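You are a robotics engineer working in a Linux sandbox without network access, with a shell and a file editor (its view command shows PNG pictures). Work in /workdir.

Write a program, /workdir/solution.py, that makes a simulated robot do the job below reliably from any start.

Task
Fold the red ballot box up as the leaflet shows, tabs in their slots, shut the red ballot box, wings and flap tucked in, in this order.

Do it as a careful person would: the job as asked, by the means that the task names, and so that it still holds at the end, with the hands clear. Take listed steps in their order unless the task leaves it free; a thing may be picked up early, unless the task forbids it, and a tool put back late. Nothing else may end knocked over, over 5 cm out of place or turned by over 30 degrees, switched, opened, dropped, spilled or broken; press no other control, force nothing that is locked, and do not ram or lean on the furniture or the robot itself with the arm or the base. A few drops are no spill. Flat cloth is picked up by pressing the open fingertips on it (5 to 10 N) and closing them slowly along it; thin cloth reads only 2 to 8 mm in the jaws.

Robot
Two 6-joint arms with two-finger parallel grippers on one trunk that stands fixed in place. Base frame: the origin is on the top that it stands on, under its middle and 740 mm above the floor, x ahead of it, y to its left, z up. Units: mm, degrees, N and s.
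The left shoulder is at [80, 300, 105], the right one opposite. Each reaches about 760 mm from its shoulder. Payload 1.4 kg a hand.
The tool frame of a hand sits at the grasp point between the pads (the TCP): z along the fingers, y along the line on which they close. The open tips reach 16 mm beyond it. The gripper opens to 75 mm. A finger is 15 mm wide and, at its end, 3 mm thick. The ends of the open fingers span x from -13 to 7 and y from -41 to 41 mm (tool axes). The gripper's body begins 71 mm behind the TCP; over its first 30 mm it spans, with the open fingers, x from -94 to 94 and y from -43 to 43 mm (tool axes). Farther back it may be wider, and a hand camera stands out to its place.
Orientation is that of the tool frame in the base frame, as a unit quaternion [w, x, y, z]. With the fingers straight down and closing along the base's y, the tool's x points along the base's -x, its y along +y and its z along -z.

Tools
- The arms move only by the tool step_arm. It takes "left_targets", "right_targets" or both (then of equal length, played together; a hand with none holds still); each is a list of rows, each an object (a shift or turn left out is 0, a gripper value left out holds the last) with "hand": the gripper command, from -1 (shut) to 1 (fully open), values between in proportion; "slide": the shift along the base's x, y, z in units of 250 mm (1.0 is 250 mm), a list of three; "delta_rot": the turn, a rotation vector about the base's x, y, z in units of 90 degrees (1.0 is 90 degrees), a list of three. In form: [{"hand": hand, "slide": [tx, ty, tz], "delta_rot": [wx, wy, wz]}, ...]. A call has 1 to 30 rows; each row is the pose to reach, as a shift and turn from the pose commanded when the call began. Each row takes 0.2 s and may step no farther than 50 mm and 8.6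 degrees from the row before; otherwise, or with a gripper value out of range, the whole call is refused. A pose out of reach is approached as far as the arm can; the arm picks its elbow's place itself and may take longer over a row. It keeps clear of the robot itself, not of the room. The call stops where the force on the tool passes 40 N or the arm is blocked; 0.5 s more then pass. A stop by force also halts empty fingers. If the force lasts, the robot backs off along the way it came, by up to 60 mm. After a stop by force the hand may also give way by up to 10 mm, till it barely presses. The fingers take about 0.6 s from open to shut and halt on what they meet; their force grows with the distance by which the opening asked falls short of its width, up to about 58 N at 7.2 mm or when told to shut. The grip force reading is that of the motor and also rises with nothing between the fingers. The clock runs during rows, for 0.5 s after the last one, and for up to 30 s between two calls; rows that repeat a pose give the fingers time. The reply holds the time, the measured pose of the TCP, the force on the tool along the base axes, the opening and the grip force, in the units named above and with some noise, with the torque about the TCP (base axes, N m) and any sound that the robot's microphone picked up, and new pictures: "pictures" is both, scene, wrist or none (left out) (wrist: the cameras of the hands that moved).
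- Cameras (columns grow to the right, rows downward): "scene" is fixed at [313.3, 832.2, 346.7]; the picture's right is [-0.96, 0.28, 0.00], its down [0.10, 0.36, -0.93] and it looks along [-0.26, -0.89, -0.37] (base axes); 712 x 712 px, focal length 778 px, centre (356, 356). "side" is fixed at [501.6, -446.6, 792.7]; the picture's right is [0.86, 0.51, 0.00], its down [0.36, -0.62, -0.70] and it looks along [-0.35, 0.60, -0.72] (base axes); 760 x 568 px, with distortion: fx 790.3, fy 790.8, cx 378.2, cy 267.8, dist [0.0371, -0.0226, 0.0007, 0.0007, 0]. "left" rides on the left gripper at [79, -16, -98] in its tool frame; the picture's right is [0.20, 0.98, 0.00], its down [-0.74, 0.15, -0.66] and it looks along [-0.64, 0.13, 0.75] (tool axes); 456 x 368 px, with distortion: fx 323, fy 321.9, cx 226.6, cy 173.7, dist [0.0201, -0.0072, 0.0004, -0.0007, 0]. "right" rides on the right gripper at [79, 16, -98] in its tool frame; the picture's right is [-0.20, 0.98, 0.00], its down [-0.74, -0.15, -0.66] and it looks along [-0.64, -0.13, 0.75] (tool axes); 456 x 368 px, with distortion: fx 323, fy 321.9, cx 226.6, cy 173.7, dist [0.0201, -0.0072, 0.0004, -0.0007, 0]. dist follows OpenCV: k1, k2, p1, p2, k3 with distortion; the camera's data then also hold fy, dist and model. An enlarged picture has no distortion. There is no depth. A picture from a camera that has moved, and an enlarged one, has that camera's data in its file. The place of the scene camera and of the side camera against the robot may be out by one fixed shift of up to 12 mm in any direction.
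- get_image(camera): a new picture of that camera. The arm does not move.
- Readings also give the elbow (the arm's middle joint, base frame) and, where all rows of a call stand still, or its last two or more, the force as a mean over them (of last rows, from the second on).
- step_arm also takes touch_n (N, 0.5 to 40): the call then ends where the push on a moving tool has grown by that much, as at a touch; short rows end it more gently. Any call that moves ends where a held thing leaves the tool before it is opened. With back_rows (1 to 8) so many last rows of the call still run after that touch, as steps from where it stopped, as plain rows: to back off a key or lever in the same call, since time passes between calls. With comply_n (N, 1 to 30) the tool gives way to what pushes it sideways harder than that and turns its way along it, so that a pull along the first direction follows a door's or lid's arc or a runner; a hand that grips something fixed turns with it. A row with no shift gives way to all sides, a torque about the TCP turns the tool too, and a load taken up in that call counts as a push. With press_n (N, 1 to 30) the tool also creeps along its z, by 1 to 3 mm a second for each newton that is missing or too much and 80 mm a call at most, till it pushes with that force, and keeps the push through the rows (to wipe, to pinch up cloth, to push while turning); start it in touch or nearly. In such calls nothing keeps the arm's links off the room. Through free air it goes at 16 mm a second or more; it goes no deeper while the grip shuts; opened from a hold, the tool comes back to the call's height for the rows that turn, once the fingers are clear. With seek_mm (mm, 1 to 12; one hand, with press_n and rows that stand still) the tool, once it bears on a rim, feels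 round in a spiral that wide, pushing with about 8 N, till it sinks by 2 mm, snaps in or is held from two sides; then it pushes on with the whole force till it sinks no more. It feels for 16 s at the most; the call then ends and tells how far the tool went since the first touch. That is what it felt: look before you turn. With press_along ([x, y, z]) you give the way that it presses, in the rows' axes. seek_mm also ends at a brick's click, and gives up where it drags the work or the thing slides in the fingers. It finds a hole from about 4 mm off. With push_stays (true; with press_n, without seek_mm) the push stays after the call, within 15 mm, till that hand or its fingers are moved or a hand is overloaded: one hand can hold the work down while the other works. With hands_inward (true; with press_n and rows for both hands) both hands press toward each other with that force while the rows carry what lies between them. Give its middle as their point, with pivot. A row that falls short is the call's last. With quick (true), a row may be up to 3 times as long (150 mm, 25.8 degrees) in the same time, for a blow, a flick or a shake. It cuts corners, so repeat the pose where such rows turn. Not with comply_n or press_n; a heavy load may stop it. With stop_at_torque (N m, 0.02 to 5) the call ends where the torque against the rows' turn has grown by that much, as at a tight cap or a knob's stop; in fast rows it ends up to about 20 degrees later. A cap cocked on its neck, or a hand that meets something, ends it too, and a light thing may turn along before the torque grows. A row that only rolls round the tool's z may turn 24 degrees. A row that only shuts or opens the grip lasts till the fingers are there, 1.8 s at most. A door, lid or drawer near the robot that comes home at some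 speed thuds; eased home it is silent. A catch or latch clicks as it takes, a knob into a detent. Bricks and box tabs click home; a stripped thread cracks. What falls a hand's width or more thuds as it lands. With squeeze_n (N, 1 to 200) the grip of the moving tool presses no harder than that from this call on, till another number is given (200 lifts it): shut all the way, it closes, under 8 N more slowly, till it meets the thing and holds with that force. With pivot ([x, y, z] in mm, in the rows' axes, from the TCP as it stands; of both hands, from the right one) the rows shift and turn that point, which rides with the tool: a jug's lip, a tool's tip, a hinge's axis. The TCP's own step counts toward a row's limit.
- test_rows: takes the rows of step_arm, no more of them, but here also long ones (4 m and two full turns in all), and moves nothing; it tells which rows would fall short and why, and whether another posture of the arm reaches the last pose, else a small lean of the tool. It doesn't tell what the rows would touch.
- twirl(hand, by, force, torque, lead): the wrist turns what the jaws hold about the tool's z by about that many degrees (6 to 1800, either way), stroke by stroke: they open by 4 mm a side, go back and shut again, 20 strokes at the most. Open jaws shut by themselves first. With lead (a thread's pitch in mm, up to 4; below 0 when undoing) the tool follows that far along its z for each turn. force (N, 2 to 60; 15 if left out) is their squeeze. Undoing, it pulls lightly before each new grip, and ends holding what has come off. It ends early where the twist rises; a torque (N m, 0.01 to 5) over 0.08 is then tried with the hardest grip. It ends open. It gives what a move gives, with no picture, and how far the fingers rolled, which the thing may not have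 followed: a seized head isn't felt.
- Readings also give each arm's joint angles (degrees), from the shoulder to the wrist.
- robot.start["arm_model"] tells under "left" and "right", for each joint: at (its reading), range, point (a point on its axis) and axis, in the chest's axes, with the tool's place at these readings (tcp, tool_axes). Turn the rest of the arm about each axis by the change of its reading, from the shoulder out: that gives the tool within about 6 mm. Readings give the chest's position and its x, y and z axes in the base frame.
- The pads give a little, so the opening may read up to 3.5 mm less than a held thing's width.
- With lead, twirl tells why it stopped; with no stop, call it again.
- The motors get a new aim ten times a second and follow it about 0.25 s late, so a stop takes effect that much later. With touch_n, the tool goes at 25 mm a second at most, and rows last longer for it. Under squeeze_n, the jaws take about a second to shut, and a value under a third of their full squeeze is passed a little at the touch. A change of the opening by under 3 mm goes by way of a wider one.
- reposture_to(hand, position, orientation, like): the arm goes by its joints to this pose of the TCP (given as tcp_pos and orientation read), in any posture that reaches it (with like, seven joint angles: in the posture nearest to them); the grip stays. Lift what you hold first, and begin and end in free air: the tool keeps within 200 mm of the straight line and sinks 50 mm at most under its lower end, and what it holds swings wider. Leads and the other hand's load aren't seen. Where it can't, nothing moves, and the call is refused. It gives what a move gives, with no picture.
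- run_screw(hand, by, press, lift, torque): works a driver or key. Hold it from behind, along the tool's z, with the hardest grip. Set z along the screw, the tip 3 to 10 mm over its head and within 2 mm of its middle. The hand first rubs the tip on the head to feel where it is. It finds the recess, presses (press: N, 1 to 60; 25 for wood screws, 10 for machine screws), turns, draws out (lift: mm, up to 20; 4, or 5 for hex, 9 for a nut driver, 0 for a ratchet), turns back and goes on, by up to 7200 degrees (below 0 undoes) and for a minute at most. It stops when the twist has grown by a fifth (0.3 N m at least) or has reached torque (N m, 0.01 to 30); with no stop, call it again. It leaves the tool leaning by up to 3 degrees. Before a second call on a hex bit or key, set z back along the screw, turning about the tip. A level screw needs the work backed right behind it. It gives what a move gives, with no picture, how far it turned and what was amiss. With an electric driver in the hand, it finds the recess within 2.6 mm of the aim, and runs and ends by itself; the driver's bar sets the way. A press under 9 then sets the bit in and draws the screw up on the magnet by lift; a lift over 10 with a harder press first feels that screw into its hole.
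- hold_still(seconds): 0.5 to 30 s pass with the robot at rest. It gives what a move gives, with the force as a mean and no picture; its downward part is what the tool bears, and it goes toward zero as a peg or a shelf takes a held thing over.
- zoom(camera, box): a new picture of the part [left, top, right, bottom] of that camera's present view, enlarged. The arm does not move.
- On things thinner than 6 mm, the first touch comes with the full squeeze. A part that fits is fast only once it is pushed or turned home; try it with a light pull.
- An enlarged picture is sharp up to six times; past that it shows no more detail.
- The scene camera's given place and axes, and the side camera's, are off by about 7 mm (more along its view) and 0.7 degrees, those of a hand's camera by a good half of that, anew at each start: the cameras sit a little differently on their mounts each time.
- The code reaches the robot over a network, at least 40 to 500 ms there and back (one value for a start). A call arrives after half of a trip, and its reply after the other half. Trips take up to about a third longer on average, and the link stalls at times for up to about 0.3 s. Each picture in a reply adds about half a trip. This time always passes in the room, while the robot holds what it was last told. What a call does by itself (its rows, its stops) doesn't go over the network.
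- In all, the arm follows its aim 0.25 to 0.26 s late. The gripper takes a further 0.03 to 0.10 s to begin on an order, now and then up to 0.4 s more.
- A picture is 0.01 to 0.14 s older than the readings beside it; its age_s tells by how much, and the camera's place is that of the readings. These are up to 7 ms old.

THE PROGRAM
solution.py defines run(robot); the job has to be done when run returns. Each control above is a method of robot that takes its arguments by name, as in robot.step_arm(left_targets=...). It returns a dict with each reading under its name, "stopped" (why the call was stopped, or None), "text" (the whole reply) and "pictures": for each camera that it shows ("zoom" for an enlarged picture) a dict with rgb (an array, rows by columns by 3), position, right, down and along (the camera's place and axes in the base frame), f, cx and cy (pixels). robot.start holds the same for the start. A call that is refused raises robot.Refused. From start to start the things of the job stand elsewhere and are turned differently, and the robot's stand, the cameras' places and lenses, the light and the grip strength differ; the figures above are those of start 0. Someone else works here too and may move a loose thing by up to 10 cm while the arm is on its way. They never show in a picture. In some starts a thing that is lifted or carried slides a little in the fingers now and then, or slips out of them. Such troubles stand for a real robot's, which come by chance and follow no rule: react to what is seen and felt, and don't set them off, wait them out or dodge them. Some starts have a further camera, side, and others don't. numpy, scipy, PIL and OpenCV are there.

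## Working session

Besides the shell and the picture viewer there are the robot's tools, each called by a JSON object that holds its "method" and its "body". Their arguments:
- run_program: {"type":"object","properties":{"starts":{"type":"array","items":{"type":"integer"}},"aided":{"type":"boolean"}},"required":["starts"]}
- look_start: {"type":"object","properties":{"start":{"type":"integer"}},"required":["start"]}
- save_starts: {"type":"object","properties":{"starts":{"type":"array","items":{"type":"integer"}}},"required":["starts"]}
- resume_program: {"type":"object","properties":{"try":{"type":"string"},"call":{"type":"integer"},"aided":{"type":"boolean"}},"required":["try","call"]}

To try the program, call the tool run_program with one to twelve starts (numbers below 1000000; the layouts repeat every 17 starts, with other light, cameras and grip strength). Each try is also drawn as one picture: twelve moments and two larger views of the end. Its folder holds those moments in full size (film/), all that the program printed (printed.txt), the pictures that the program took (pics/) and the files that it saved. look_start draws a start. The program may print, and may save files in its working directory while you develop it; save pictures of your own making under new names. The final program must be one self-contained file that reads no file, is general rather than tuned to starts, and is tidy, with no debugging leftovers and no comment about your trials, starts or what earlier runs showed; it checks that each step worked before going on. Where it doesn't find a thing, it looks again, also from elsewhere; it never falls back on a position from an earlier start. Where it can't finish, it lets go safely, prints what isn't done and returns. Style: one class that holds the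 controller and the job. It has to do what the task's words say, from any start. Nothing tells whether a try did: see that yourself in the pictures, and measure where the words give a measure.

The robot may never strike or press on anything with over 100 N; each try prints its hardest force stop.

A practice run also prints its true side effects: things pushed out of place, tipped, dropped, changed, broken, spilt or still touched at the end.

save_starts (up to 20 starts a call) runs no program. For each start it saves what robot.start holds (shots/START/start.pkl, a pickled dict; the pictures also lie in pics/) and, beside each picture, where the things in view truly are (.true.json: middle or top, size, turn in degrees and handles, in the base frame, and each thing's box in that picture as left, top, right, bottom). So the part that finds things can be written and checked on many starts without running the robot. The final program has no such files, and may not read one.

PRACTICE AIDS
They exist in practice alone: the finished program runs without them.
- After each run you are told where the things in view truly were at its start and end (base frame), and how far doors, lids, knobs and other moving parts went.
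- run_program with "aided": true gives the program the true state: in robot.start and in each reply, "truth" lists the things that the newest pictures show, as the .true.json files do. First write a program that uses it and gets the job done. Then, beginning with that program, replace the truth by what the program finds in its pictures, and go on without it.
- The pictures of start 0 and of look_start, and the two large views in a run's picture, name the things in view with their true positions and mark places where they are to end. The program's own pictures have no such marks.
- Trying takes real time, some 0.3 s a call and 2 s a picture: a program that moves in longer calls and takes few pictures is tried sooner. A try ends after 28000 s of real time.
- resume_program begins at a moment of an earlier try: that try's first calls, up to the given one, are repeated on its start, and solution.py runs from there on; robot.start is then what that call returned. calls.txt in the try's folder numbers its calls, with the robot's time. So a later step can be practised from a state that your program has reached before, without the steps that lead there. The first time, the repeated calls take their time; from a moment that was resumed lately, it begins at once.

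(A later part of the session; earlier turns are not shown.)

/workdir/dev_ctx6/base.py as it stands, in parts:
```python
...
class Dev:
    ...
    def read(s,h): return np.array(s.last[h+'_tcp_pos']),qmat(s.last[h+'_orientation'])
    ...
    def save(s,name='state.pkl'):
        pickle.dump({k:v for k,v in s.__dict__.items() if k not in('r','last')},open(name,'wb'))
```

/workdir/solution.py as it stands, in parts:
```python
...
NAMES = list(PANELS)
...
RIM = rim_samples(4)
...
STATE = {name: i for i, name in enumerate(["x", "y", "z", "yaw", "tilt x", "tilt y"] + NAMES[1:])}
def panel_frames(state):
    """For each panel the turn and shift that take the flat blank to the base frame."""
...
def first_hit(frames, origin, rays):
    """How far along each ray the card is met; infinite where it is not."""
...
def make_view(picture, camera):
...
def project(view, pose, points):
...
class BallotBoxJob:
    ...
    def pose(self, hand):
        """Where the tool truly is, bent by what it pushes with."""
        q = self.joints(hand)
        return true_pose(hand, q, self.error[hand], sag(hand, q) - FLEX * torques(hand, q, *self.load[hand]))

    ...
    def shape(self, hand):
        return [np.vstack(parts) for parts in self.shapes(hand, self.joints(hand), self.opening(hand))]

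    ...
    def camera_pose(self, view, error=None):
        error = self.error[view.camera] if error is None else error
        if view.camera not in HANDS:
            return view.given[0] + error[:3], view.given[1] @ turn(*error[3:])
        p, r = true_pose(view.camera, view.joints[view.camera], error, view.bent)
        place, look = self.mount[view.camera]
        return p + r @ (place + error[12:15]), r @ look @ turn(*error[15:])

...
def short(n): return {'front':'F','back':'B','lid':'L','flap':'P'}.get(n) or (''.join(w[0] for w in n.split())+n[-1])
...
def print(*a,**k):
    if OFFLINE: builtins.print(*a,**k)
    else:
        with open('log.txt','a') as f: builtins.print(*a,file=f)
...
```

```bash
cd /workdir && cat dev/d_job.py | head -300
```

```text
    # ------------------------------------------------------------ pressing and pushing

    def press(self, hand, aim):
        """Brings the shut fingers down on an aim and presses with its push."""
        self.travel(hand, self.moved(aim, (0, 0, 20)))
        self.move(12, hold=1, **{hand: self.moved(aim, (0, 0, -2), 0.2)})
        self.move(12, hold=2, **{hand: self.moved(aim, (0, 0, -2), 1)})

    def here(self, hand, grip=None):
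        """The aim at which a hand stays where it is, without load."""
        return self.aim(self.tip(hand), self.box_axes().T @ self.pose(hand)[1], grip=grip)

    def lift_off(self, hand, by=(0, 0, 30)):
        self.move(20, **{hand: [self.here(hand), self.moved(self.here(hand), by)]})
        self.presser = None if self.presser == hand else self.presser

    def withdraw(self):
        """Lets go of everything and draws each hand back along its fingers."""
        order = sorted(HANDS, key=lambda h: (h in (self.holder, self.presser), -self.clearance(h)))
        self.holder = self.presser = None
        for hand in order:
            gripping = self.grip[hand] < self.opening(hand) - 1
            here = self.here(hand, min(75, self.opening(hand) + 25 * gripping))
            with suppress(Unfinished):
                if self.clearance(hand) < 40:
                    self.move(hold=3, **{hand: here})
                    self.move(15, **{hand: self.moved(here, self.box_axes().T @ here.pose[1][:, 2] * -50 + (0, 0, 10))})
            with suppress(Unfinished):
                self.travel(hand, HOME)

    def clearance(self, hand):
        """How far a hand is from the card."""
        return card_distance(panel_frames(self.box), hand_skin(self.pose(hand), self.opening(hand))[:, :3]).min()

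    def pin_floor(self, hand, points, way, leans):
        """Presses the floor down at one of some points, clear of the other hand's way and of what that folds."""
        ways = ([self.aim((*point, 2 * HALF + 6 * abs(r[2, 0])), r, (0, 0, -24), 0, angles=angles, touch=["floor"])
                 for angles in ({}, zip(NAMES[1:], way[-1].state[6:]))]
                for r in tool_turns(leans) for point in points)
        pin = self.roomiest(hand, ways, self.sweep(OTHER[hand], way[-3:]), 20)
        self.give_way(OTHER[hand], pin)
        self.press(hand, pin[0])

    def push_aim(self, crease, angle, panel, point, r, angles=(), touch=()):
        """The aim at which the shut fingers bear on a panel's outside, near a point, with a crease at an angle."""
        angles = {crease: angle, **dict(angles)}
        place, frame = self.spot(panel, (*point, 0), angles)
        skin = BLADE_SKIN @ r.T @ frame + (*point, 0)
        depth = skin[on_panel(INDEX[panel], skin[:, :2]), 2].max()
        _, hinge, (dx, dy), _ = PANELS[crease]
        lever = abs(np.subtract(point, hinge) @ (dy, -dx))
        force = MOMENT[crease.rstrip("+-")] / lever * np.clip((angle - self.angle(crease)) / 20, 0, 1)
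        return self.aim(place - (depth + HALF) * frame[:, 2], r, force * frame[:, 2], 0, angles=angles,
                        touch=[panel, *touch])

    def expect(self, angles):
        """Notes where creases should now be; the next look tells where they are."""
        self.box = self.state(angles)

    # ------------------------------------------------------------ the front wall

    def find_table_edge(self):
        """Feels for the table's far edge, beside the blank."""
        hand = "right" if self.box[1] > 0 else "left"
        frames, near, far = panel_frames(self.box), 230.0, 430.0
        lines = [block(np.arange(near + 40, far, 10), (y,), (0,)) for y in SIGN[hand] * np.arange(120, 400, 10)]
        y = next(line[0, 1] for line in lines if card_distance(frames, line).min() > 22)
        r = self.box_axes().T @ axes((0.15, 0, -1), (0, SIGN[hand], 0))
        for _ in range(4):
            x = (near + far) / 2
            aim = self.aim(self.to_box(np.array([x, y, 15])), r, grip=0)
            self.give_way(OTHER[hand], [aim])
            self.travel(hand, aim, margin=10)
            self.move(12, hold=2, **{hand: self.moved(aim, (0, 0, -27))})
            near, far = (x, far) if self.pose(hand)[0][2] > -4.5 else (near, x)
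            self.move(**{hand: aim})
        self.edge = far + 4

    def drag_ways(self, hand, stations):
        """Ways on which the shut fingers slide a hand's end of the flat blank along."""
        end = SIGN[hand] * np.sign(sind(self.box[3]))
        for (x, y), lean, roll in product(((135, 25), (135, -35), (80, -25), (80, -90), (125, 90), (30, -35)), (8, 22),
                                          (90, 270, 45, 135, 225, 315, 0, 180)):
            r, point = turn(y=end * lean) @ turn(z=roll) @ DOWN, np.array([end * x, y, 0])
            places = np.array([box[:3] + turn(z=box[3]) @ point for box in stations])
            along = unit(places[-1] - places[0] + 1e-6)
            if places[:, 0].max() < self.edge - 25:
                yield [self.aim(point + (0, 0, 1 + 6 * abs(r[2, 0])), r, 3.5 * along @ turn(z=box[3]) - (0, 0, 11), 0, box=box,
                                touch=NAMES) for box in stations]

    def drag_blank(self, goal):
        """Presses on both ends of the flat blank and slides it along the table, toward (x, y, yaw)."""
        change = np.subtract(goal, self.box[[0, 1, 3]])
        stations = self.stations(self.box[[0, 1, 3]] + change / max(1, np.linalg.norm(change[:2]) / 130, abs(change[2]) / 40))
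        near = "left" if self.box[1] > 0 else "right"
        ways = {near: self.roomiest(near, self.drag_ways(near, stations), NO_ARM)}
        ways[OTHER[near]] = self.roomiest(OTHER[near], self.drag_ways(OTHER[near], stations), self.sweep(near, ways[near]))
        self.give_way(OTHER[near], ways[near])
        for hand, way in ways.items():
            start = self.moved(way[0], (0, 0, 0))
            start.load = (way[0].load[0] * (0, 0, 1), start.load[1])
            self.press(hand, start)
        goals = {h: self.pose(h)[0] + way[-1].pose[0] - way[0].pose[0] for h, way in ways.items()}
        self.move(10, hold=2, **ways)
        self.box[:4] = stations[-1]
        for _ in range(3):
            lack = {h: (goals[h] - self.pose(h)[0]) @ self.box_axes() * (1, 1, 0) for h in HANDS}
            if max(map(np.linalg.norm, lack.values())) < 4:
                break
            ways = {h: [self.moved(way[-1], lack[h].clip(-20, 20), 1)] for h, way in ways.items()}
            self.move(10, hold=2, **ways)
        self.move(hold=1, **{h: self.here(h) for h in HANDS})
        self.move(**{h: self.moved(self.here(h), (0, 0, 35)) for h in HANDS})

    def overhang_lack(self, hand):
        """How much farther the blank has to go for a finger to get under its front wall, beyond the table's edge."""
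        return self.edge + 14 - self.to_base((-45 * SIGN[hand], -95, 0))[0]

    def scoop_front(self, hand):
        """Gets under the front wall and folds it over, while the other hand keeps the floor down."""
        other, x = OTHER[hand], -45 * SIGN[hand]
        stages = ((-4, -110), (12, -110), (30, -107), (50, -104), (70, -104), (90, -104), (110, -104), (126, -104), (138, -104))
        ways = ([self.push_aim("front", a, "front", (x, y), r) for a, y in stages]
                for r in blade_turns((0, 1, 0), (40, 34, 28, 22)))
        way = self.roomiest(hand, ([self.moved(w[0], (0, -30, z)) for z in (45, 0)] + w for w in ways), NO_ARM, 18)
        points = [p for p in product((x, 0, -x), (25, 40)) if self.to_base((*p, 0))[0] < self.edge - 35]
        self.pin_floor(other, points, way, (0, 20, 35))
        self.travel(hand, way[0])
        self.follow(hand, way[1:], 2.5)
        self.move(**{hand: [self.moved(a, (0, 0, 0)) for a in way[-2:-5:-1]] + [self.moved(way[-4], (0, -35, 10))]})
        self.expect({"front": sprung(138)})
        self.lift_off(other, (0, 0, 40))

    def raise_front(self, hand):
        if self.edge == np.inf:
            self.find_table_edge()
            self.look()
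        yaw = 90 + 30 * SIGN[hand]
        self.attain("the blank does not lie at the table's edge", (),
                    lambda: abs(self.overhang_lack(hand)) < 10 and abs(self.box[3] - yaw) < 8 and abs(self.box[1]) < 55,
                    lambda: self.drag_blank((self.edge - 91, np.clip(self.box[1], -25, 25), yaw)), 5)
        self.scoop_front(hand)

    # ------------------------------------------------------------ the front wall as a handle

    def stations(self, goal):
        """Places (x, y, z, yaw) of the box on the way to a goal (x, y, yaw)."""
        change = np.array([*goal[:2], 0, goal[2]]) - self.box[:4]
        change[3] = (change[3] + 180) % 360 - 180
        return [self.box[:4] + t * change for t in np.linspace(0, 1, 2 + int(abs(change[3]) / 15))]

    def carry_way(self, hand, stations, x, lean):
        """The aims of a grip on the front wall, for as many stations as it has room for."""
        best = []
        for side in (1, -1):
            way = []
            for box in stations:
                aim = self.aim((x, -56.5, 24), axes((sind(lean), 0, -cosd(lean)), (side, 0, 0)), grip=44, box=box, touch=["front"])
                aim.room = self.room(hand, [aim], NO_ARM)
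                if aim.room < 12:
                    break
                way.append(aim)
            best = max(best, way, key=lambda w: (len(w), min((a.room for a in w), default=0)))
        return best

    def take_hold(self, hand, aim):
        """Grips the front wall from above."""
        over = self.moved(aim, (0, -40 * cosd(self.angle("front")), 0))
        self.give_way(OTHER[hand], [over])
        self.travel(hand, self.moved(over, (0, 0, 55)))
        offset = self.follow(hand, over, 2.5, 2)
        self.move(hold=4, **{hand: self.moved(aim, offset, grip=0)})
        self.holder, self.handle = hand, (self.to_box(aim.pose[0]), self.box_axes().T @ aim.pose[1])
        self.expect({"front": 90})

    def held_aim(self, box=None, lift=0.0, tilt=0.0, press=0.0):
        """The holding hand's aim for a place of the box, lifted, or tilted so that its + end rises."""
        (place, r), lean, pivot = self.handle, turn(y=-tilt), np.array([-98 * np.sign(tilt), 0, 0])
        return self.aim(pivot + lean @ (place - pivot) + (0, 0, lift), lean @ r, (0, 0, -press), 0, box=box)

    def carry(self, stations):
        way = [self.held_aim(box, 3) for box in stations]
        self.give_way(OTHER[self.holder], way)
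        self.move(**{self.holder: way})
        self.box[:4] = stations[-1]
        self.follow(self.holder, self.held_aim(), 2.5, 2)
        self.move(**{self.holder: self.held_aim(press=4)})

    def let_go(self):
        hand, self.holder = self.holder, None
        if hand:
            here = self.aim(self.tip(hand), self.handle[1], grip=44)
            self.give_way(OTHER[hand], [self.moved(here, (0, 0, 60))])
            self.move(hold=3, **{hand: here})
            self.move(**{hand: self.moved(here, (0, 0, 60))})
            self.look()

    def holds(self, hand, x):
        """Whether a hand has the front wall in its fingers, at about x."""
        return self.holder == hand and self.opening(hand) > 1.0 and np.linalg.norm(self.tip(hand) - (x, -56.5, 24)) < 12

    def hold(self, hand, goal, x=0, lean=0):
        """Has a hand hold the box at a goal (x, y, yaw), by a leaning grip at x; changes grips on the way if it must."""
        for _ in range(5):
            stations = self.stations(goal)
            lack = stations[-1] - stations[0]
            if not self.holds(hand, x):
                self.let_go()
                stations = self.stations(goal)
                way = self.carry_way(hand, stations, x, lean)
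                if len(way) < len(stations):
                    way = self.carry_way(hand, stations, 0, 0)
                if not way:
                    break
                self.take_hold(hand, way[0])
                stations = stations[:len(way)]
            elif np.linalg.norm(lack[:2]) < 12 and abs(lack[3]) < 5:
                return
            self.carry(stations)
            self.look()
        raise Unfinished("the box could not be brought into place")

    def hold_for(self, hand):
        """Has the box held, lid away from the robot, so that a hand can work at the end on its side."""
        s = SIGN[hand]
        goal = (238, -5 * s, -90 - 15 * s)
        if self.holder == hand:
            self.carry(self.stations(goal))
        self.hold(OTHER[hand], goal, 45 * s, -33 * s)

    # ------------------------------------------------------------ the back wall

    def back_ways(self, x):
        for r in blade_turns((0, -1, 0), (54, 48, 42)):
            way = [self.push_aim("back", a, "flap", (x, y), r)
                   for a, y in ((7, 274), (20, 270), (38, 266), (56, 262), (74, 258), (92, 250)) if a > self.angle("back") - 30]
            way += [self.push_aim("back", a, "lid", (x, y), r) for a, y in ((102, 200), (106, 145))]
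            way += [self.moved(self.push_aim("back", a, "back", (x, 106), r, {"lid": min(0, 125 - a)}, ["lid"]), (0, 0, 0), push)
                    for a, push in ((108, 1), (122, 1), (136, 1.3), (146, 2.5), (157 + 4 * self.attempt, 3.5))]
            yield [self.moved(way[0], (0, 30, z)) for z in (30, 0)] + way

    def raise_back(self, hand):
        """One hand tilts the blank and then keeps it down; the other gets under the flap and folds the back wall over."""
        other, end = OTHER[hand], -SIGN[hand]
        if self.holder:
            self.let_go()
        self.hold(hand, (205, -95 * end, 90 - 105 * end))
        way = self.roomiest(other, self.back_ways(52 * end))
        self.travel(other, way[0])
        if self.angle("back") < 20:
            self.follow(hand, self.held_aim(tilt=12 * end), 3, 2, free=(0, 0, 1))
        self.follow(other, way[1:3], 3, 1)
        self.move(**{hand: self.held_aim()})
        here, self.holder = self.aim(self.tip(hand), self.handle[1], grip=44), None
        self.move(hold=3, **{hand: here})
        self.move(**{hand: self.moved(here, (0, 0, 60))})
        upright, aslant = (self.aim((48 * end, -22, 2), turn(x=lean) @ axes((0, 0, -1), (-end, 0, 0)), (0, 0, -20), 0,
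                                    touch=["floor"]) for lean in (8, 38))
        self.press(hand, upright)
        self.follow(other, way[3:-5], 8, 0)
        self.move(10, **{hand: aslant})
        self.follow(other, way[-5:], 2)
        self.move(**{other: [self.moved(a, (0, 0, 0)) for a in way[:-6:-2]] + [self.moved(way[-5], (0, 60, 10))]})
        self.expect({"front": 66, "back": sprung(148), "lid": -8, "back ear+": -12, "back ear-": -12})
        self.move(10, **{hand: upright})
        self.lift_off(hand, (0, 0, 80))

    # ------------------------------------------------------------ ears and side walls

    def ear_ways(self, wall, end, top=160):
        name, side = f"{wall} ear{MARK[end]}", 1 if wall == "back" else -1
        first = self.angle(name)
        angles = np.linspace(first - 12, top, 2 + int((top - first) / 24))
        for lean, swing, roll in product((40, 50, 28), (0.3, 0), range(0, 360, 45)):
            r = turn(y=end * lean) @ turn(z=roll) @ DOWN
            way = [self.push_aim(name, a, name, (134 * end, 76 * side), turn(z=-end * side * swing * (a - 30)) @ r, (),
                                 ["floor", "outer" + MARK[end]]) for a in angles]
            yield [self.moved(way[0], (30 * end, 5 * side, 30))] + way

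    def fold_ear(self, hand, wall):
        """Folds an ear far in, so that it springs back to a right angle."""
        end = -SIGN[hand]
        name = f"{wall} ear{MARK[end]}"
        self.hold_for(hand)
        way = self.roomiest(hand, self.ear_ways(wall, end), enough=20)
        self.travel(hand, way[0])
        self.follow(hand, way[1:], 2)
        self.expect({name: 86})
        back = [self.moved(a, (0, 0, 0)) for a in way[::-1] if a.state[STATE[name]] > 60]
        self.move(12, **{hand: back + [self.moved(back[-1], (30 * end, 0, 30))]})

    def side_ways(self, end):
        outer, inner = "outer" + MARK[end], "inner" + MARK[end]
        for y, r in product((0, 30, -30), blade_turns((-end, 0, 0), (54, 48, 42))):
            way = [self.push_aim(outer, a, inner, (x * end, y), r) for a, x in ((9, 216), (28, 213), (50, 210), (72, 208), (92, 205))]
            yield [self.moved(way[0], (30 * end, 0, z)) for z in (30, 0)] + way

    def raise_side(self, hand):
        """The holding hand tilts the box; the other gets under the side wall and folds it up."""
```

```bash
cd /workdir && cat dev/d_job.py | tail -n +301; ls runs/057_start0 | head -30; ls runs/057_start0/pics | wc -l
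```

```text
        end = -SIGN[hand]
        self.hold_for(hand)
        way = self.roomiest(hand, self.side_ways(end), enough=18)
        self.travel(hand, way[0])
        self.follow(self.holder, self.held_aim(tilt=8 * end), 3, 2, free=(0, 0, 1))
        self.follow(hand, way[1:3], 3, 1)
        self.move(**{self.holder: self.held_aim(press=4)})
        self.follow(hand, way[3:], 3, 1)
        self.move(**{hand: [self.moved(a, (12 * end, 0, -8)) for a in way[:-4:-1]] + [self.moved(way[-3], (45 * end, 0, -10))]})
        self.expect({"outer" + MARK[end]: 42, "top" + MARK[end]: 4})

    def nudge_back(self, hand):
        """Pushes the back wall upright by its wing, so that its ears lie low enough for the side walls."""
        end = -SIGN[hand]
        wing = "wing" + MARK[end]
        self.hold_for(hand)
        ways = ([self.push_aim("back", a, wing, (122 * end, 186), r, angles, ["lid"])
                 for a, angles in ((self.angle("back") - 10, {}), (85, {}), (96, {"lid": 4, wing: 4}))]
                for back, slant, roll in product((20, 8, -4), (50, 65, 35), range(0, 360, 45))
                for r in [turn(x=-back) @ turn(y=end * slant) @ turn(z=roll) @ DOWN])
        way = self.roomiest(hand, ways, enough=18)
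        self.travel(hand, way[0])
        self.follow(hand, way[1:], 4, 1)
        self.move(**{hand: [self.moved(a, (0, 0, 0)) for a in way[::-1]]})
        self.expect({"back": 85, "lid": -4})

    def roll_ways(self, end):
        """Ways on which one finger takes the inner wall round; a stage is the outer wall's angle, the roll, and the lean."""
        outer, top, inner = (name + MARK[end] for name in ("outer", "top", "inner"))
        first, rolled = self.angle(outer), self.angle(top) + self.angle(inner)
        stages = [(first - 14, 0, 38), (62, 10, 36), (82, 18, 32), (90, 38, 26), (90, 62, 22), (90, 86, 20), (90, 108, 16),
                  (90, 130, 10), (90, 150, 3), (90, 166, 0), (90, 180, 0)]
        for slant, y in product((8, 16, 24, 0), (-14, -26, -2)):
            def aim(place, lean, push, grip, finger, angles):
                r = turn(x=slant) @ turn(y=end * lean) @ axes((0, 0, -1), (0, -1, 0))
                return self.aim(place, r, push, grip, (0, finger * end * np.sign(r[0, 1]) * grip / 2, 0), angles,
                                touch=[*side_panels(end), "floor"])

            way = []
            if rolled > 70:  # curled over already: the outer finger sets the wall upright first
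                way = [aim((end * (x + 63 * cosd(wall)), y, 36), 30, (0, 0, 0), 75, 1, {outer: wall})
                       for x, wall in ((108, first), (100, 90))]
            for wall, roll, lean in stages[np.clip(int(rolled - 10) // 20 + 2, 7, 9) * len(way) // 2:]:
                angles = {outer: wall, top: roll / 2, inner: roll / 2}
                place, frame = self.spot(inner, (214 * end, y, -HALF), angles)
                grip = 70 if roll < 90 else (100.5 - end * place[0]) / cosd(lean)
                push = (MOMENT["inner"] / 50 * frame[:, 2] * min(1, (roll + 1) / 18) if roll < 90
                        else (-2.5 * end, 0, -2.4 * sind(roll)))
                way.append(aim(place, lean, push, grip, -1, angles))
            yield [self.moved(way[0], (25 * end, 0, 0))] + way

    def roll_side(self, hand):
        """One finger rolls the inner wall over the ears, while the other backs the outer wall."""
        end = -SIGN[hand]
        self.hold_for(hand)
        way = self.roomiest(hand, self.roll_ways(end), enough=18)
        self.travel(hand, way[0])
        rising = 5 if len(way) > 9 else 3
        offset = self.follow(hand, way[1:rising], 9, 0)
        self.follow(hand, way[rising:-1], 2, 0, offset)
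        self.seat_tabs(hand, end, way[-1])

    def seat_tabs(self, hand, end, last):
        """Pinches the double wall, bears down and loosens the jaws, so that they drag the tabs into their slots."""
        upright, y = self.box_axes().T @ last.pose[1], self.to_box(last.pose[0])[1]

        def aim(grip, press=0, z=28):
            return self.aim((95 * end, y, z), upright, (0, 0, -press), grip)

        self.clicks = 0
        self.expect(zip(side_panels(end), (90, 83, 97, 90, 90)))
        for loose in (10.2, 9.6, 10.6):
            self.move(hold=3, **{hand: aim(7)})
            self.move(5, hold=2, **{hand: aim(7, 20)})
            press = 20 + np.clip(0.85 * (32 - self.force(hand)[2]), 0, 14)
            self.move(5, hold=2, **{hand: aim(7, press)})
            self.trace(hand, last, np.zeros(3), np.ones(3) * press)
            self.move(hold=2, **{hand: aim(loose, press)})
            self.move(hold=1, **{hand: aim(15, z=22)})
            if self.clicks >= 2:
                break
        self.move(hold=1, **{hand: aim(30)})
        self.move(**{hand: aim(30, z=95)})
        if self.clicks < 2:
            self.press(hand, self.roomiest(hand, self.top_ways(end), enough=18)[0])
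            self.lift_off(hand)
        if self.clicks >= 2:
            self.seated.add(end)

    def top_ways(self, end):
        """Ways to press on the top of a side wall."""
        for lean, slant, side in product((0, 10), (0, 15, -15), (1, -1)):
            r = turn(x=slant) @ turn(y=end * lean) @ axes((0, 0, -1), (side, 0, 0))
            yield [self.aim((94 * end, 0, 66), r, (0, 0, -15), 0, touch=side_panels(end))]

    def fold_side(self, hand):
        """Folds the end of the box on a hand's side."""
        end = -SIGN[hand]
        outer, top, inner, *ears = side_panels(end)
        for ear in ears:
            self.attain(f"the {ear[:-1]} is not folded in", [ear], lambda: self.angle(ear) > 77,
                        lambda: self.fold_ear(hand, ear.split()[0]))
        self.attain("a side wall is not raised", [outer], lambda: self.angle(outer) > 28, lambda: self.raise_side(hand))
        self.attain("the back wall is not upright", ["back"], lambda: self.angle("back") > 84 - 3 * self.attempt or self.seated,
                    lambda: self.nudge_back(hand))
        self.attain("the tabs are not in their slots", [outer, top, inner],
                    lambda: end in self.seated and self.angle(outer) > 84, lambda: self.roll_side(hand), 4)

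    # ------------------------------------------------------------ wings, flap and lid

    def wing_ways(self, end):
        """Ways in from the side of the upright lid; a stage is x and z on the lid, opening, wing's angle, force on it."""
        wing, upright = "wing" + MARK[end], {"lid": 90 - self.angle("back")}
        origin, lid = self.spot("lid", (0, 0, 0), upright)
        stages = ((150, -28, 56, 0, 0), (120, -22, 56, 0, 0), (120, 14, 56, 20, 1.2), (110, 32, 56, 52, 2.4),
                  (88, 38, 56, 90, 3), (70, 34, 48, 116, 3), (59, 25, 34, 138, 2), (54, 11.5, 12.5, 163, 0),
                  (54, 22, 27, 161, 0), (54, 36, 41, 140, 0), (56, 50, 55, 120, 0), (62, 68, 74, 95, 0))
        for slant in (52, 60, 44):
            r = lid @ axes((-end * sind(slant), -cosd(slant), 0), (0, 1, 0))
            yield [self.aim(origin + lid @ (x * end, 160, z), r, lid @ (-end * sind(angle), 0, cosd(angle)) * force, grip,
                            (0, np.sign(r[:, 1] @ lid[:, 2]) * grip / 2, 0), {wing: angle, **upright}, touch=[wing, "lid"])
                   for x, z, grip, angle, force in stages]

    def fold_wing(self, hand):
        """Sweeps a wing round with one finger, pinches it toward the lid and lets it spring back."""
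        end = -SIGN[hand]
        self.hold_for(hand)
        way = self.roomiest(hand, self.wing_ways(end), enough=14)
        self.travel(hand, way[0])
        offset = self.follow(hand, way[1:7], 3, 2)
        self.follow(hand, way[7], 99, 0, offset)
        self.move(6, **{hand: [self.moved(a, offset) for a in way[8:]]})
        self.move(**{hand: self.moved(way[-1], (75 * end, 0, 45))})
        self.expect({"wing" + MARK[end]: 90, "back": 89, "lid": -1})

    def pin_side(self, hand):
        """Presses the box down by the top of a side wall, leaning out of the lid's way."""
        end = -SIGN[hand]
        if self.presser == hand:
            return
        if self.holder:
            self.carry(self.stations((238, 0, -90 + 2 * SIGN[hand])))
            self.let_go()
        r = turn(y=end * 32) @ axes((0, 0, -1), (0, -1, 0))
        for x in (93.5, 91.5, 95.5):
            aim = self.aim((x * end, -5, 67), r, (0, 0, -22), 0)
            self.travel(hand, self.moved(aim, (0, 0, 25)))
            offset = self.follow(hand, self.moved(aim, (0, 0, 5)), 1.2, 3) - (0, 0, 3)
            for share in (0, 0.3, 1):
                self.move(8, hold=2, **{hand: self.moved(aim, offset, share)})
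                if self.tip(hand)[2] < 58:
                    break
            else:
                self.presser = hand
                return self.look()
            self.lift_off(hand, (0, 0, 40))
            self.look()
        raise Unfinished("the box could not be held down")

    def flap_ways(self, end):
        """Ways on which a hand grips the flap from above and bends it, with the lid leaning back."""
        lean, flap = self.angle("back") + self.angle("lid") - 90, self.angle("flap")
        stages = [(305, 40, lean, flap, 0), (250, 40, lean, flap, 0), (250, 0, lean, flap, 0), (250, 0, -8, 30, 2.5),
                  (250, 0, -15, 58, 3), (250, 0, -20, 84, 3), (250, 0, -20, 107, 3),
                  (250, 0, -16, 85, 1.5), (250, 0, -10, 58, 0), (250, 40, -10, 58, 0), (310, 40, -10, 58, 0)]
        for slant, x, side in product((30, 38, 22), (0, -25), (-1, 1)):
            way = []
            for y, grip, lean, angle, force in stages:
                angles = {"lid": 90 + lean - self.angle("back"), "flap": angle}
                place, frame = self.spot("flap", (end * (x - (y - 250) * sind(slant)), y, 0), angles)
                r = frame @ turn(x=max(0, -lean - angle - 3)) @ axes((end * sind(slant), -cosd(slant), 0), (side * end, 0, 0))
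                way.append(self.aim(place, r, (0, force, -1), grip, angles=angles, touch=["flap"]))
            yield way

    def crease_flap(self, hand):
        self.pin_side(OTHER[hand])
        way = self.roomiest(hand, self.flap_ways(SIGN[hand]), enough=18)
        self.travel(hand, way[0])
        offset = self.follow(hand, way[1], 2.5, 2)
        self.move(hold=4, **{hand: self.moved(way[2], offset)})
        self.follow(hand, way[3:7], 3, 2, offset, (0, 1, 0))
        self.move(hold=1, **{hand: [self.moved(a, offset, 1) for a in way[7:9]]})
        self.move(hold=3, **{hand: self.moved(way[9], offset)})
        self.move(**{hand: self.moved(way[10], offset)})
        self.expect({"flap": 55})

    def rise(self):
        """The lid's angle over the level."""
        return 180 - self.angle("back") - self.angle("lid")

    def lid_ways(self, end, y, stages):
        """Ways on which the rear finger takes the lid down.

        A stage gives the back wall's angle, the lid's rise, the flap's angle, the opening, and the push on lid and flap."""
        for slant, side in product((25, 35, 12), (1, -1)):
            way = []
            for back, rise, flap, grip, on_lid, on_flap in stages:
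                angles = {"back": back, "lid": 180 - back - rise, "flap": flap}
                r = turn(x=np.clip(90 - rise, 0, 30)) @ turn(y=-end * slant) @ axes((0, 0, -1), (side, 0, 0))
                place, lid = self.spot("lid", (20 * end, y, -HALF), angles)
                push = on_lid * lid[:, 2] + on_flap * self.spot("flap", (0, 0, 0), angles)[1][:, 2]
                corner = (-6 * np.sign(r[2, 0]), np.sign(r[1, 1]) * (grip / 2 if grip else -2), 0)
                way.append(self.aim(place, r, push, grip, corner, angles, touch=["lid", "flap", "front"]))
            yield [self.moved(way[0], (0, 0, 55))] + way

    def crease_lid(self, hand):
        """Takes the lid nearly down and lets it come back."""
        self.pin_side(OTHER[hand])
        back, first, flap = self.angle("back"), self.rise(), self.angle("flap")
        stages = [(back, first + 9, flap, 0, 0, 0)] + [(89, a, flap, 0, 2.4, 0) for a in (76, 54, 32, 10) if a < first]
        way = self.roomiest(hand, self.lid_ways(SIGN[hand], 212, stages), enough=18)
        self.travel(hand, way[0])
        self.move(**{hand: way[1]})
        self.follow(hand, way[2:], 2.5, 2, free=(0, 1, 1))
        self.move(12, **{hand: [self.moved(a, (0, 0, 8)) for a in way[:-4:-1]]})
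        self.expect({"lid": sprung(80)})

    def shut_lid(self, hand):
        """The rear finger takes the lid down, while the front one bends the flap in behind the front wall."""
        self.pin_side(OTHER[hand])
        flap = self.angle("flap")
        stages = [(self.angle("back"), self.rise() + 16, flap, 75, 0, 0), (89, 34, flap, 75, 1, 0), (88, 33, 76, 62, 0.5, 2),
                  (87, 33, 90, 50, 0.5, 3), (86, 33, 107, 38, 1.2, 3), (86, 27, 104, 38, 1.8, 3), (86, 21, 100, 38, 2, 3),
                  (86, 21, 98, 75, 2, 0), (86, 10, 92, 75, 2.8, 0), (86, -1, 86, 75, 4, 0)]
        way = self.roomiest(hand, self.lid_ways(SIGN[hand], 202, stages), enough=18)
        self.travel(hand, way[0])
        self.move(**{hand: way[1]})
        offset = np.zeros(3)
        for aim in way[2:]:
            offset = self.follow(hand, aim, 2.5, 2, offset, (0, 1, 1))
        self.lift_off(hand, (0, -25, 50))
        self.expect({"back": 85, "lid": 96, "flap": 82})

    # ------------------------------------------------------------ the job

    def attain(self, lack, creases, done, step, tries=3):
        """Repeats a step that moves some creases until a look shows it done."""
        for self.attempt in range(tries):
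            if done():
                return
            try:
                step()
            except Unfinished as trouble:
                print(f"Trouble: {trouble}.")
                self.withdraw()
            self.look(creases)
        if not done():
            raise Unfinished(lack)

    def fold_up(self, first):
        self.attain("the front wall is not raised", ["front"], lambda: self.angle("front") > 55, lambda: self.raise_front(first))
        self.attain("the back wall is not raised", ["back", "front"], lambda: self.angle("back") > 80.5 - 4 * self.attempt,
                    lambda: self.raise_back(first))
        for hand in (OTHER[first], first):
            if -SIGN[hand] not in self.seated:
                self.fold_side(hand)

    def shut(self, first):
        for hand in (first, OTHER[first]):
            wing = "wing" + MARK[-SIGN[hand]]
            self.attain("a wing is not folded in", [wing], lambda: self.angle(wing) > 80, lambda: self.fold_wing(hand))
        hand = OTHER[first]
        self.attain("the flap is not folded", ["flap"], lambda: self.angle("flap") > 42, lambda: self.crease_flap(hand))
        self.attain("the lid is not folded", ["lid"], lambda: self.rise() < 58, lambda: self.crease_lid(hand))
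        self.attain("the lid is not shut", ["lid", "flap"], lambda: self.rise() < 4, lambda: self.shut_lid(hand))
        self.lift_off(first, (-20 * SIGN[first], 0, 40))
        self.look(["lid"])
calls.txt
ck_048.pkl
ck_066.pkl
ck_081.pkl
ck_123.pkl
ck_172.pkl
ck_224.pkl
ck_241.pkl
ck_256.pkl
ck_267.pkl
ck_293.pkl
ck_335.pkl
ck_354.pkl
ck_370.pkl
ck_394.pkl
ck_413.pkl
ck_457.pkl
ck_474.pkl
ck_511.pkl
ck_524.pkl
ck_cal.pkl
film
film.png
log.txt
look_066.pkl
look_081.pkl
look_096.pkl
look_123.pkl
look_135.pkl
look_172.pkl
304
```

```bash
cd /workdir && ls runs/057_start0/pics | head -8; ls runs/057_start0/pics | tail -8; cat runs/057_start0/pics/$(ls runs/057_start0/pics | grep zoom.json | tail -1); grep -n "get_image\|zoom" runs/057_start0/calls.txt | tail -8; cat /tmp/lib.py; ls runs | tail -20; du -sh runs
```

```text
000_left.json
000_left.png
000_right.json
000_right.png
000_scene.json
000_scene.png
000_side.json
000_side.png
606_left.json
606_left.png
607_right.json
607_right.png
608_zoom.json
608_zoom.png
609_zoom.json
609_zoom.png
{"position": [501.6, -446.6, 792.7], "right": [0.863, 0.5053, 0.0], "down": [0.3619, -0.6182, -0.6978], "along": [-0.3526, 0.6021, -0.7163], "f": 1738.7, "cx": 391.5, "cy": -23.8, "age_s": 0.104}547:547 965.9 s get_image
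548:548 966.1 s get_image
549:549 966.3 s zoom
550:550 966.5 s zoom
553:553 975.6 s get_image
554:554 975.8 s get_image
555:555 976.0 s zoom
556:556 976.5 s zoom
import numpy as np
G={};exec(open('/workdir/solution.py').read(),G);G['OFFLINE']=True;globals().update(G)
class R: start={}
s=G['Dev'](R())
def rep(hand,way,other=None):
    o=NO_ARM if other is None else other
    Q=np.array([motor_angles(hand,a.pose,s.error[hand]) for a in way]);J=np.minimum(Q-LOW,HIGH-Q).min(0)
    Rr=np.array([s.rooms(hand,q,a.grip or 0,panel_frames(a.state),o,a.touch,s.command(hand,a)) for a,q in zip(way,Q)]).min(0)
    return f"room {s.room(hand,way,o):.0f} J{ints(J)} R{ints(Rr.clip(None,99))}"
048_start11
049_start11
050_start11
051_start11
052_start11
053_start11
054_start0
054_start12
054_start3
055_start0
055_start10
055_start14
055_start3
055_start9
056_start11
057_start0
057_start10
057_start14
057_start3
057_start9
1003M	runs
```

```bash
cd /workdir && ./mk && cat > dev/data.py <<'EOF'
"offline looks: load(run) -> list of look dicts with full views"
import numpy as np, glob, json, pickle, os, re
from PIL import Image
G={};exec(open('/workdir/solution.py').read().rsplit('STATE_BLOB=',1)[0]+'STATE_BLOB=None',G);G['OFFLINE']=True
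globals().update({k:v for k,v in G.items() if not k.startswith('__')})
def files(run):
    calls=[int(l.split()[0]) for l in open(f'{run}/calls.txt') if re.search('get_image|zoom',l)]
    js=sorted(f for f in glob.glob(f'{run}/pics/*.json') if not os.path.basename(f).startswith('000') and 'true' not in f)
    js.sort(key=lambda f:int(os.path.basename(f).split('_')[0]))
    calls=calls[len(calls)-len(js):]
    return dict(zip(calls,js))
def load_view(meta,f):
    j=json.load(open(f));j['rgb']=np.array(Image.open(f[:-4]+'png').convert('RGB'))
    v=make_view(j,meta.camera);assert np.allclose(v.given[0],meta.given[0],atol=.2),(f,v.given[0],meta.given[0])
    for k,x in meta.__dict__.items():
        if k not in('rgb','excess','red'): setattr(v,k,x)
    return v
def looks(pattern):
    for run in sorted(glob.glob(f'/workdir/runs/{pattern}')):
        F=files(run)
        for f in sorted(glob.glob(f'{run}/look_*.pkl')):
            yield run,f,F
def load(run,f,F):
    d=SimpleNamespace(**pickle.load(open(f,'rb')));d.name=run.split('/')[-1][4:]+'/'+f.split('_')[-1][:-4]
    d.views=[load_view(m,F[m.n]) for m in d.views]
    s=object.__new__(G['BallotBoxJob']);s.error=d.error;s.mount=d.mount;s.box=d.before.copy();s.holder=d.holder;s.presser=d.presser;s.seated=d.seated;d.s=s
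    return d
def get(name,pat='057'):
    st,n=name.split('/');run=glob.glob(f'/workdir/runs/{pat}_{st}')[0];return load(run,f'{run}/look_{int(n):03d}.pkl',files(run))
def desc(x,ref=None,th=1.5):
    return ' '.join(f'{short(n) if n in NAMES else n}={x[i]-(0 if ref is None else ref[i]):.0f}' for n,i in STATE.items() if abs(x[i]-(0 if ref is None else ref[i]))>th)
def wire(im,view,pose,state,col=(0,255,255),sc=1):
    r,p=panel_frames(state);pan=RIM[:,0].astype(int)
    pts=np.einsum('nij,nj->ni',r[pan,:,:2],RIM[:,1:3])+p[pan];ok=((pts-pose[0])@pose[1][:,2]>20)
    vis=first_hit((r,p),pose[0],pts-pose[0])>1-7/np.linalg.norm(pts-pose[0],axis=1)
    for u in project(view,pose,pts[ok&vis]): cv2.circle(im,tuple(np.round((u+.5)*sc-.5).astype(int).tolist()),1,col,-1)
def mont(d,states,out='/workdir/pics/m.png',h=480,gamma=.7,cams=None):
    ims=[]
    for v in d.views:
        if cams and v.camera not in cams: continue
        sc=h/v.rgb.shape[0];im=cv2.resize((255*(v.rgb/255.)**gamma).astype(np.uint8),None,fx=sc,fy=sc,interpolation=cv2.INTER_CUBIC if sc>1 else cv2.INTER_AREA)
        for st,col in zip(states,((0,255,255),(255,255,0),(0,255,0))): wire(im,v,d.s.camera_pose(v),st,col,sc)
        ims.append(im[:h])
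    rows=[np.hstack(ims[i:i+2]) for i in range(0,len(ims),2)];w=max(r.shape[1] for r in rows)
    im=np.vstack([np.pad(r,((0,0),(0,w-r.shape[1]),(0,0))) for r in rows])
    if out: Image.fromarray(im).save(out)
    return im
EOF
cat > /tmp/t1.py <<'EOF'
import sys;sys.path.insert(0,'/workdir/dev')
from data import *
for a in looks('057_start[09]'):
    d=load(*a);print(d.name,d.creases,(d.holder or '-')[0],(d.presser or '-')[0],len(d.views),'tilt',d.tilt,'|',desc(d.true,d.before,2.5))
EOF
python3 /tmp/t1.py
```

```text
start0/066 () - - 4 tilt 0 | 
start0/081 () - - 4 tilt 0 | x=-5 y=25
start0/096 () - - 4 tilt 0 | x=-5 y=20
start0/123 ['front'] - - 4 tilt 0 | x=-5 y=-7 yaw=-4 F=-4
start0/135 () l - 4 tilt 2 | yaw=-361
start0/172 ['back', 'front'] - - 4 tilt 0 | x=-5 y=3 F=-7 i+=3
start0/187 () l - 4 tilt 0 | B=-4
start0/195 () - - 4 tilt 0 | F=-15
start0/208 () l - 4 tilt 0 | 
start0/224 ['front ear+'] l - 4 tilt 0 | 
start0/241 ['back ear+'] l - 4 tilt 0 | B=-7 be+=-4
start0/256 ['outer+'] l - 4 tilt 0 | y=3 o+=-3 t+=-3
start0/267 ['back'] l - 4 tilt 0 | 
start0/293 ['outer+', 'top+', 'inner+'] l - 4 tilt 0 | x=-4 y=-7 t+=-4 i+=3
start0/306 () - - 4 tilt 0 | 
start0/319 () r - 4 tilt 0 | 
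start0/335 ['front ear-'] r - 4 tilt 0 | x=3 y=-3 fe-=4
start0/354 ['back ear-'] r - 4 tilt 0 | be-=7
start0/370 ['outer-'] r - 4 tilt 0 | y=-4 t-=-3
start0/394 ['outer-', 'top-', 'inner-'] r - 4 tilt 0 | 
start0/413 ['wing-'] r - 4 tilt 0 | L=-6 w-=-4
start0/427 () - - 4 tilt 0 | 
start0/440 () l - 4 tilt 0 | x=-4
start0/457 ['wing+'] l - 4 tilt 0 | L=-3 w+=-7
start0/474 ['wing+'] l - 4 tilt 0 | L=-3 w+=-4
start0/484 () - - 4 tilt 0 | 
start0/495 () - l 4 tilt 0 | t-=14 i-=-13
start0/511 ['flap'] - l 4 tilt 0 | B=-6 P=-3
start0/524 ['lid'] - l 4 tilt 0 | B=6 w-=3
start0/550 ['lid', 'flap'] - l 4 tilt 0 | B=5 L=-4 P=5
start0/556 ['lid'] - - 4 tilt 0 | 
start9/066 () - - 4 tilt 0 | 
start9/081 () - - 4 tilt 0 | x=-7 y=22 yaw=5
start9/108 ['front'] - - 4 tilt 0 | F=-3
start9/120 () r - 4 tilt 0 | 
start9/136 ['back', 'front'] - - 4 tilt 0 | x=-8 y=4 F=-14
start9/149 () r - 4 tilt 0 | y=-3
start9/187 ['back', 'front'] - - 4 tilt 0 | x=-4 y=-4 F=-6
start9/202 () r - 4 tilt 0 | y=-4 B=-5
start9/210 () - - 4 tilt 0 | F=-13
start9/224 () r - 4 tilt 0 | 
start9/242 ['front ear-'] r - 4 tilt 0 | x=4 fe-=9
start9/260 ['back ear-'] r - 4 tilt 0 | B=-6 be-=4
start9/275 ['outer-'] r - 4 tilt 0 | t-=-3
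start9/286 ['back'] r - 4 tilt 0 | 
start9/313 ['outer-', 'top-', 'inner-'] - - 4 tilt 0 | fe-=-5 o-=50 t-=70 i-=107
```

```bash
cd /workdir && cat > /tmp/t2.py <<'EOF'
import sys;sys.path.insert(0,'/workdir/dev')
from data import *
d=get(sys.argv[1]);print(desc(d.true));mont(d,[d.true],h=420)
EOF
python3 /tmp/t2.py start0/241
```

```text
x=236 y=6 yaw=-76 F=90 B=70 L=-7 fe+=87 be+=82 be-=-12
```

View /workdir/pics/m.png

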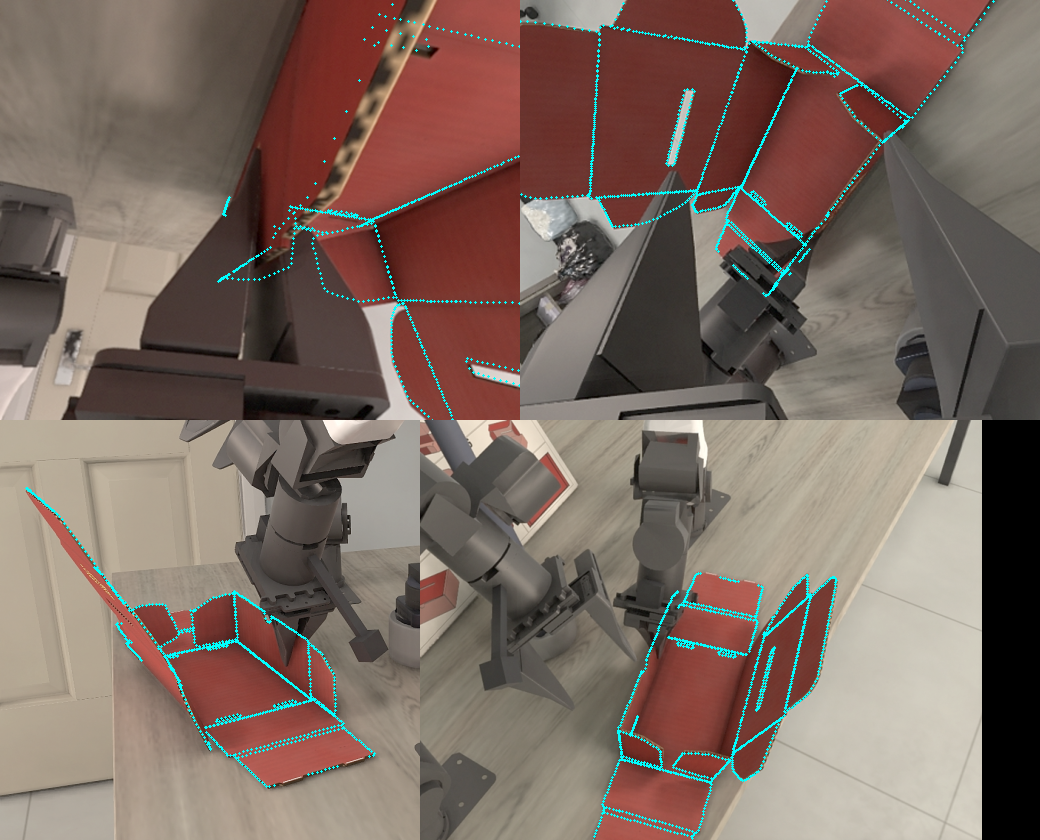

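```bash
cd /workdir && cat > /tmp/t3.py <<'EOF'
import sys;sys.path.insert(0,'/workdir/dev')
from data import *
ims=[]
for n in sys.argv[1:]:
    n,c=n.split(':');d=get(n);print(desc(d.true))
    v=[v for v in d.views if v.camera==c][0];sc=560/v.rgb.shape[0]
    ims.append(cv2.resize(v.rgb,None,fx=sc,fy=sc,interpolation=cv2.INTER_CUBIC)[:560])
rows=[np.hstack(ims[i:i+2]) for i in range(0,len(ims),2)];w=max(r.shape[1] for r in rows)
Image.fromarray(np.vstack([np.pad(r,((0,0),(0,w-r.shape[1]),(0,0))) for r in rows])).save('/workdir/pics/m.png')
EOF
python3 /tmp/t3.py start0/241:right start9/260:left start14/$(ls runs/057_start14 | grep look | sed -n 14p | tr -dc 0-9):left start0/550:right
```

```text
x=236 y=6 yaw=-76 F=90 B=70 L=-7 fe+=87 be+=82 be-=-12
x=240 y=-6 yaw=-106 F=90 B=70 L=-6 be+=-12 fe-=95 be-=90
x=240 y=8 yaw=-74 F=90 B=80 L=-16 fe+=93 be+=87 o+=41 be-=-34
x=236 y=2 yaw=-88 F=90 B=90 L=92 P=87 fe+=90 be+=90 o+=90 t+=78 i+=101 w+=89 fe-=90 be-=90 o-=90 t-=95 i-=85 w-=88
```

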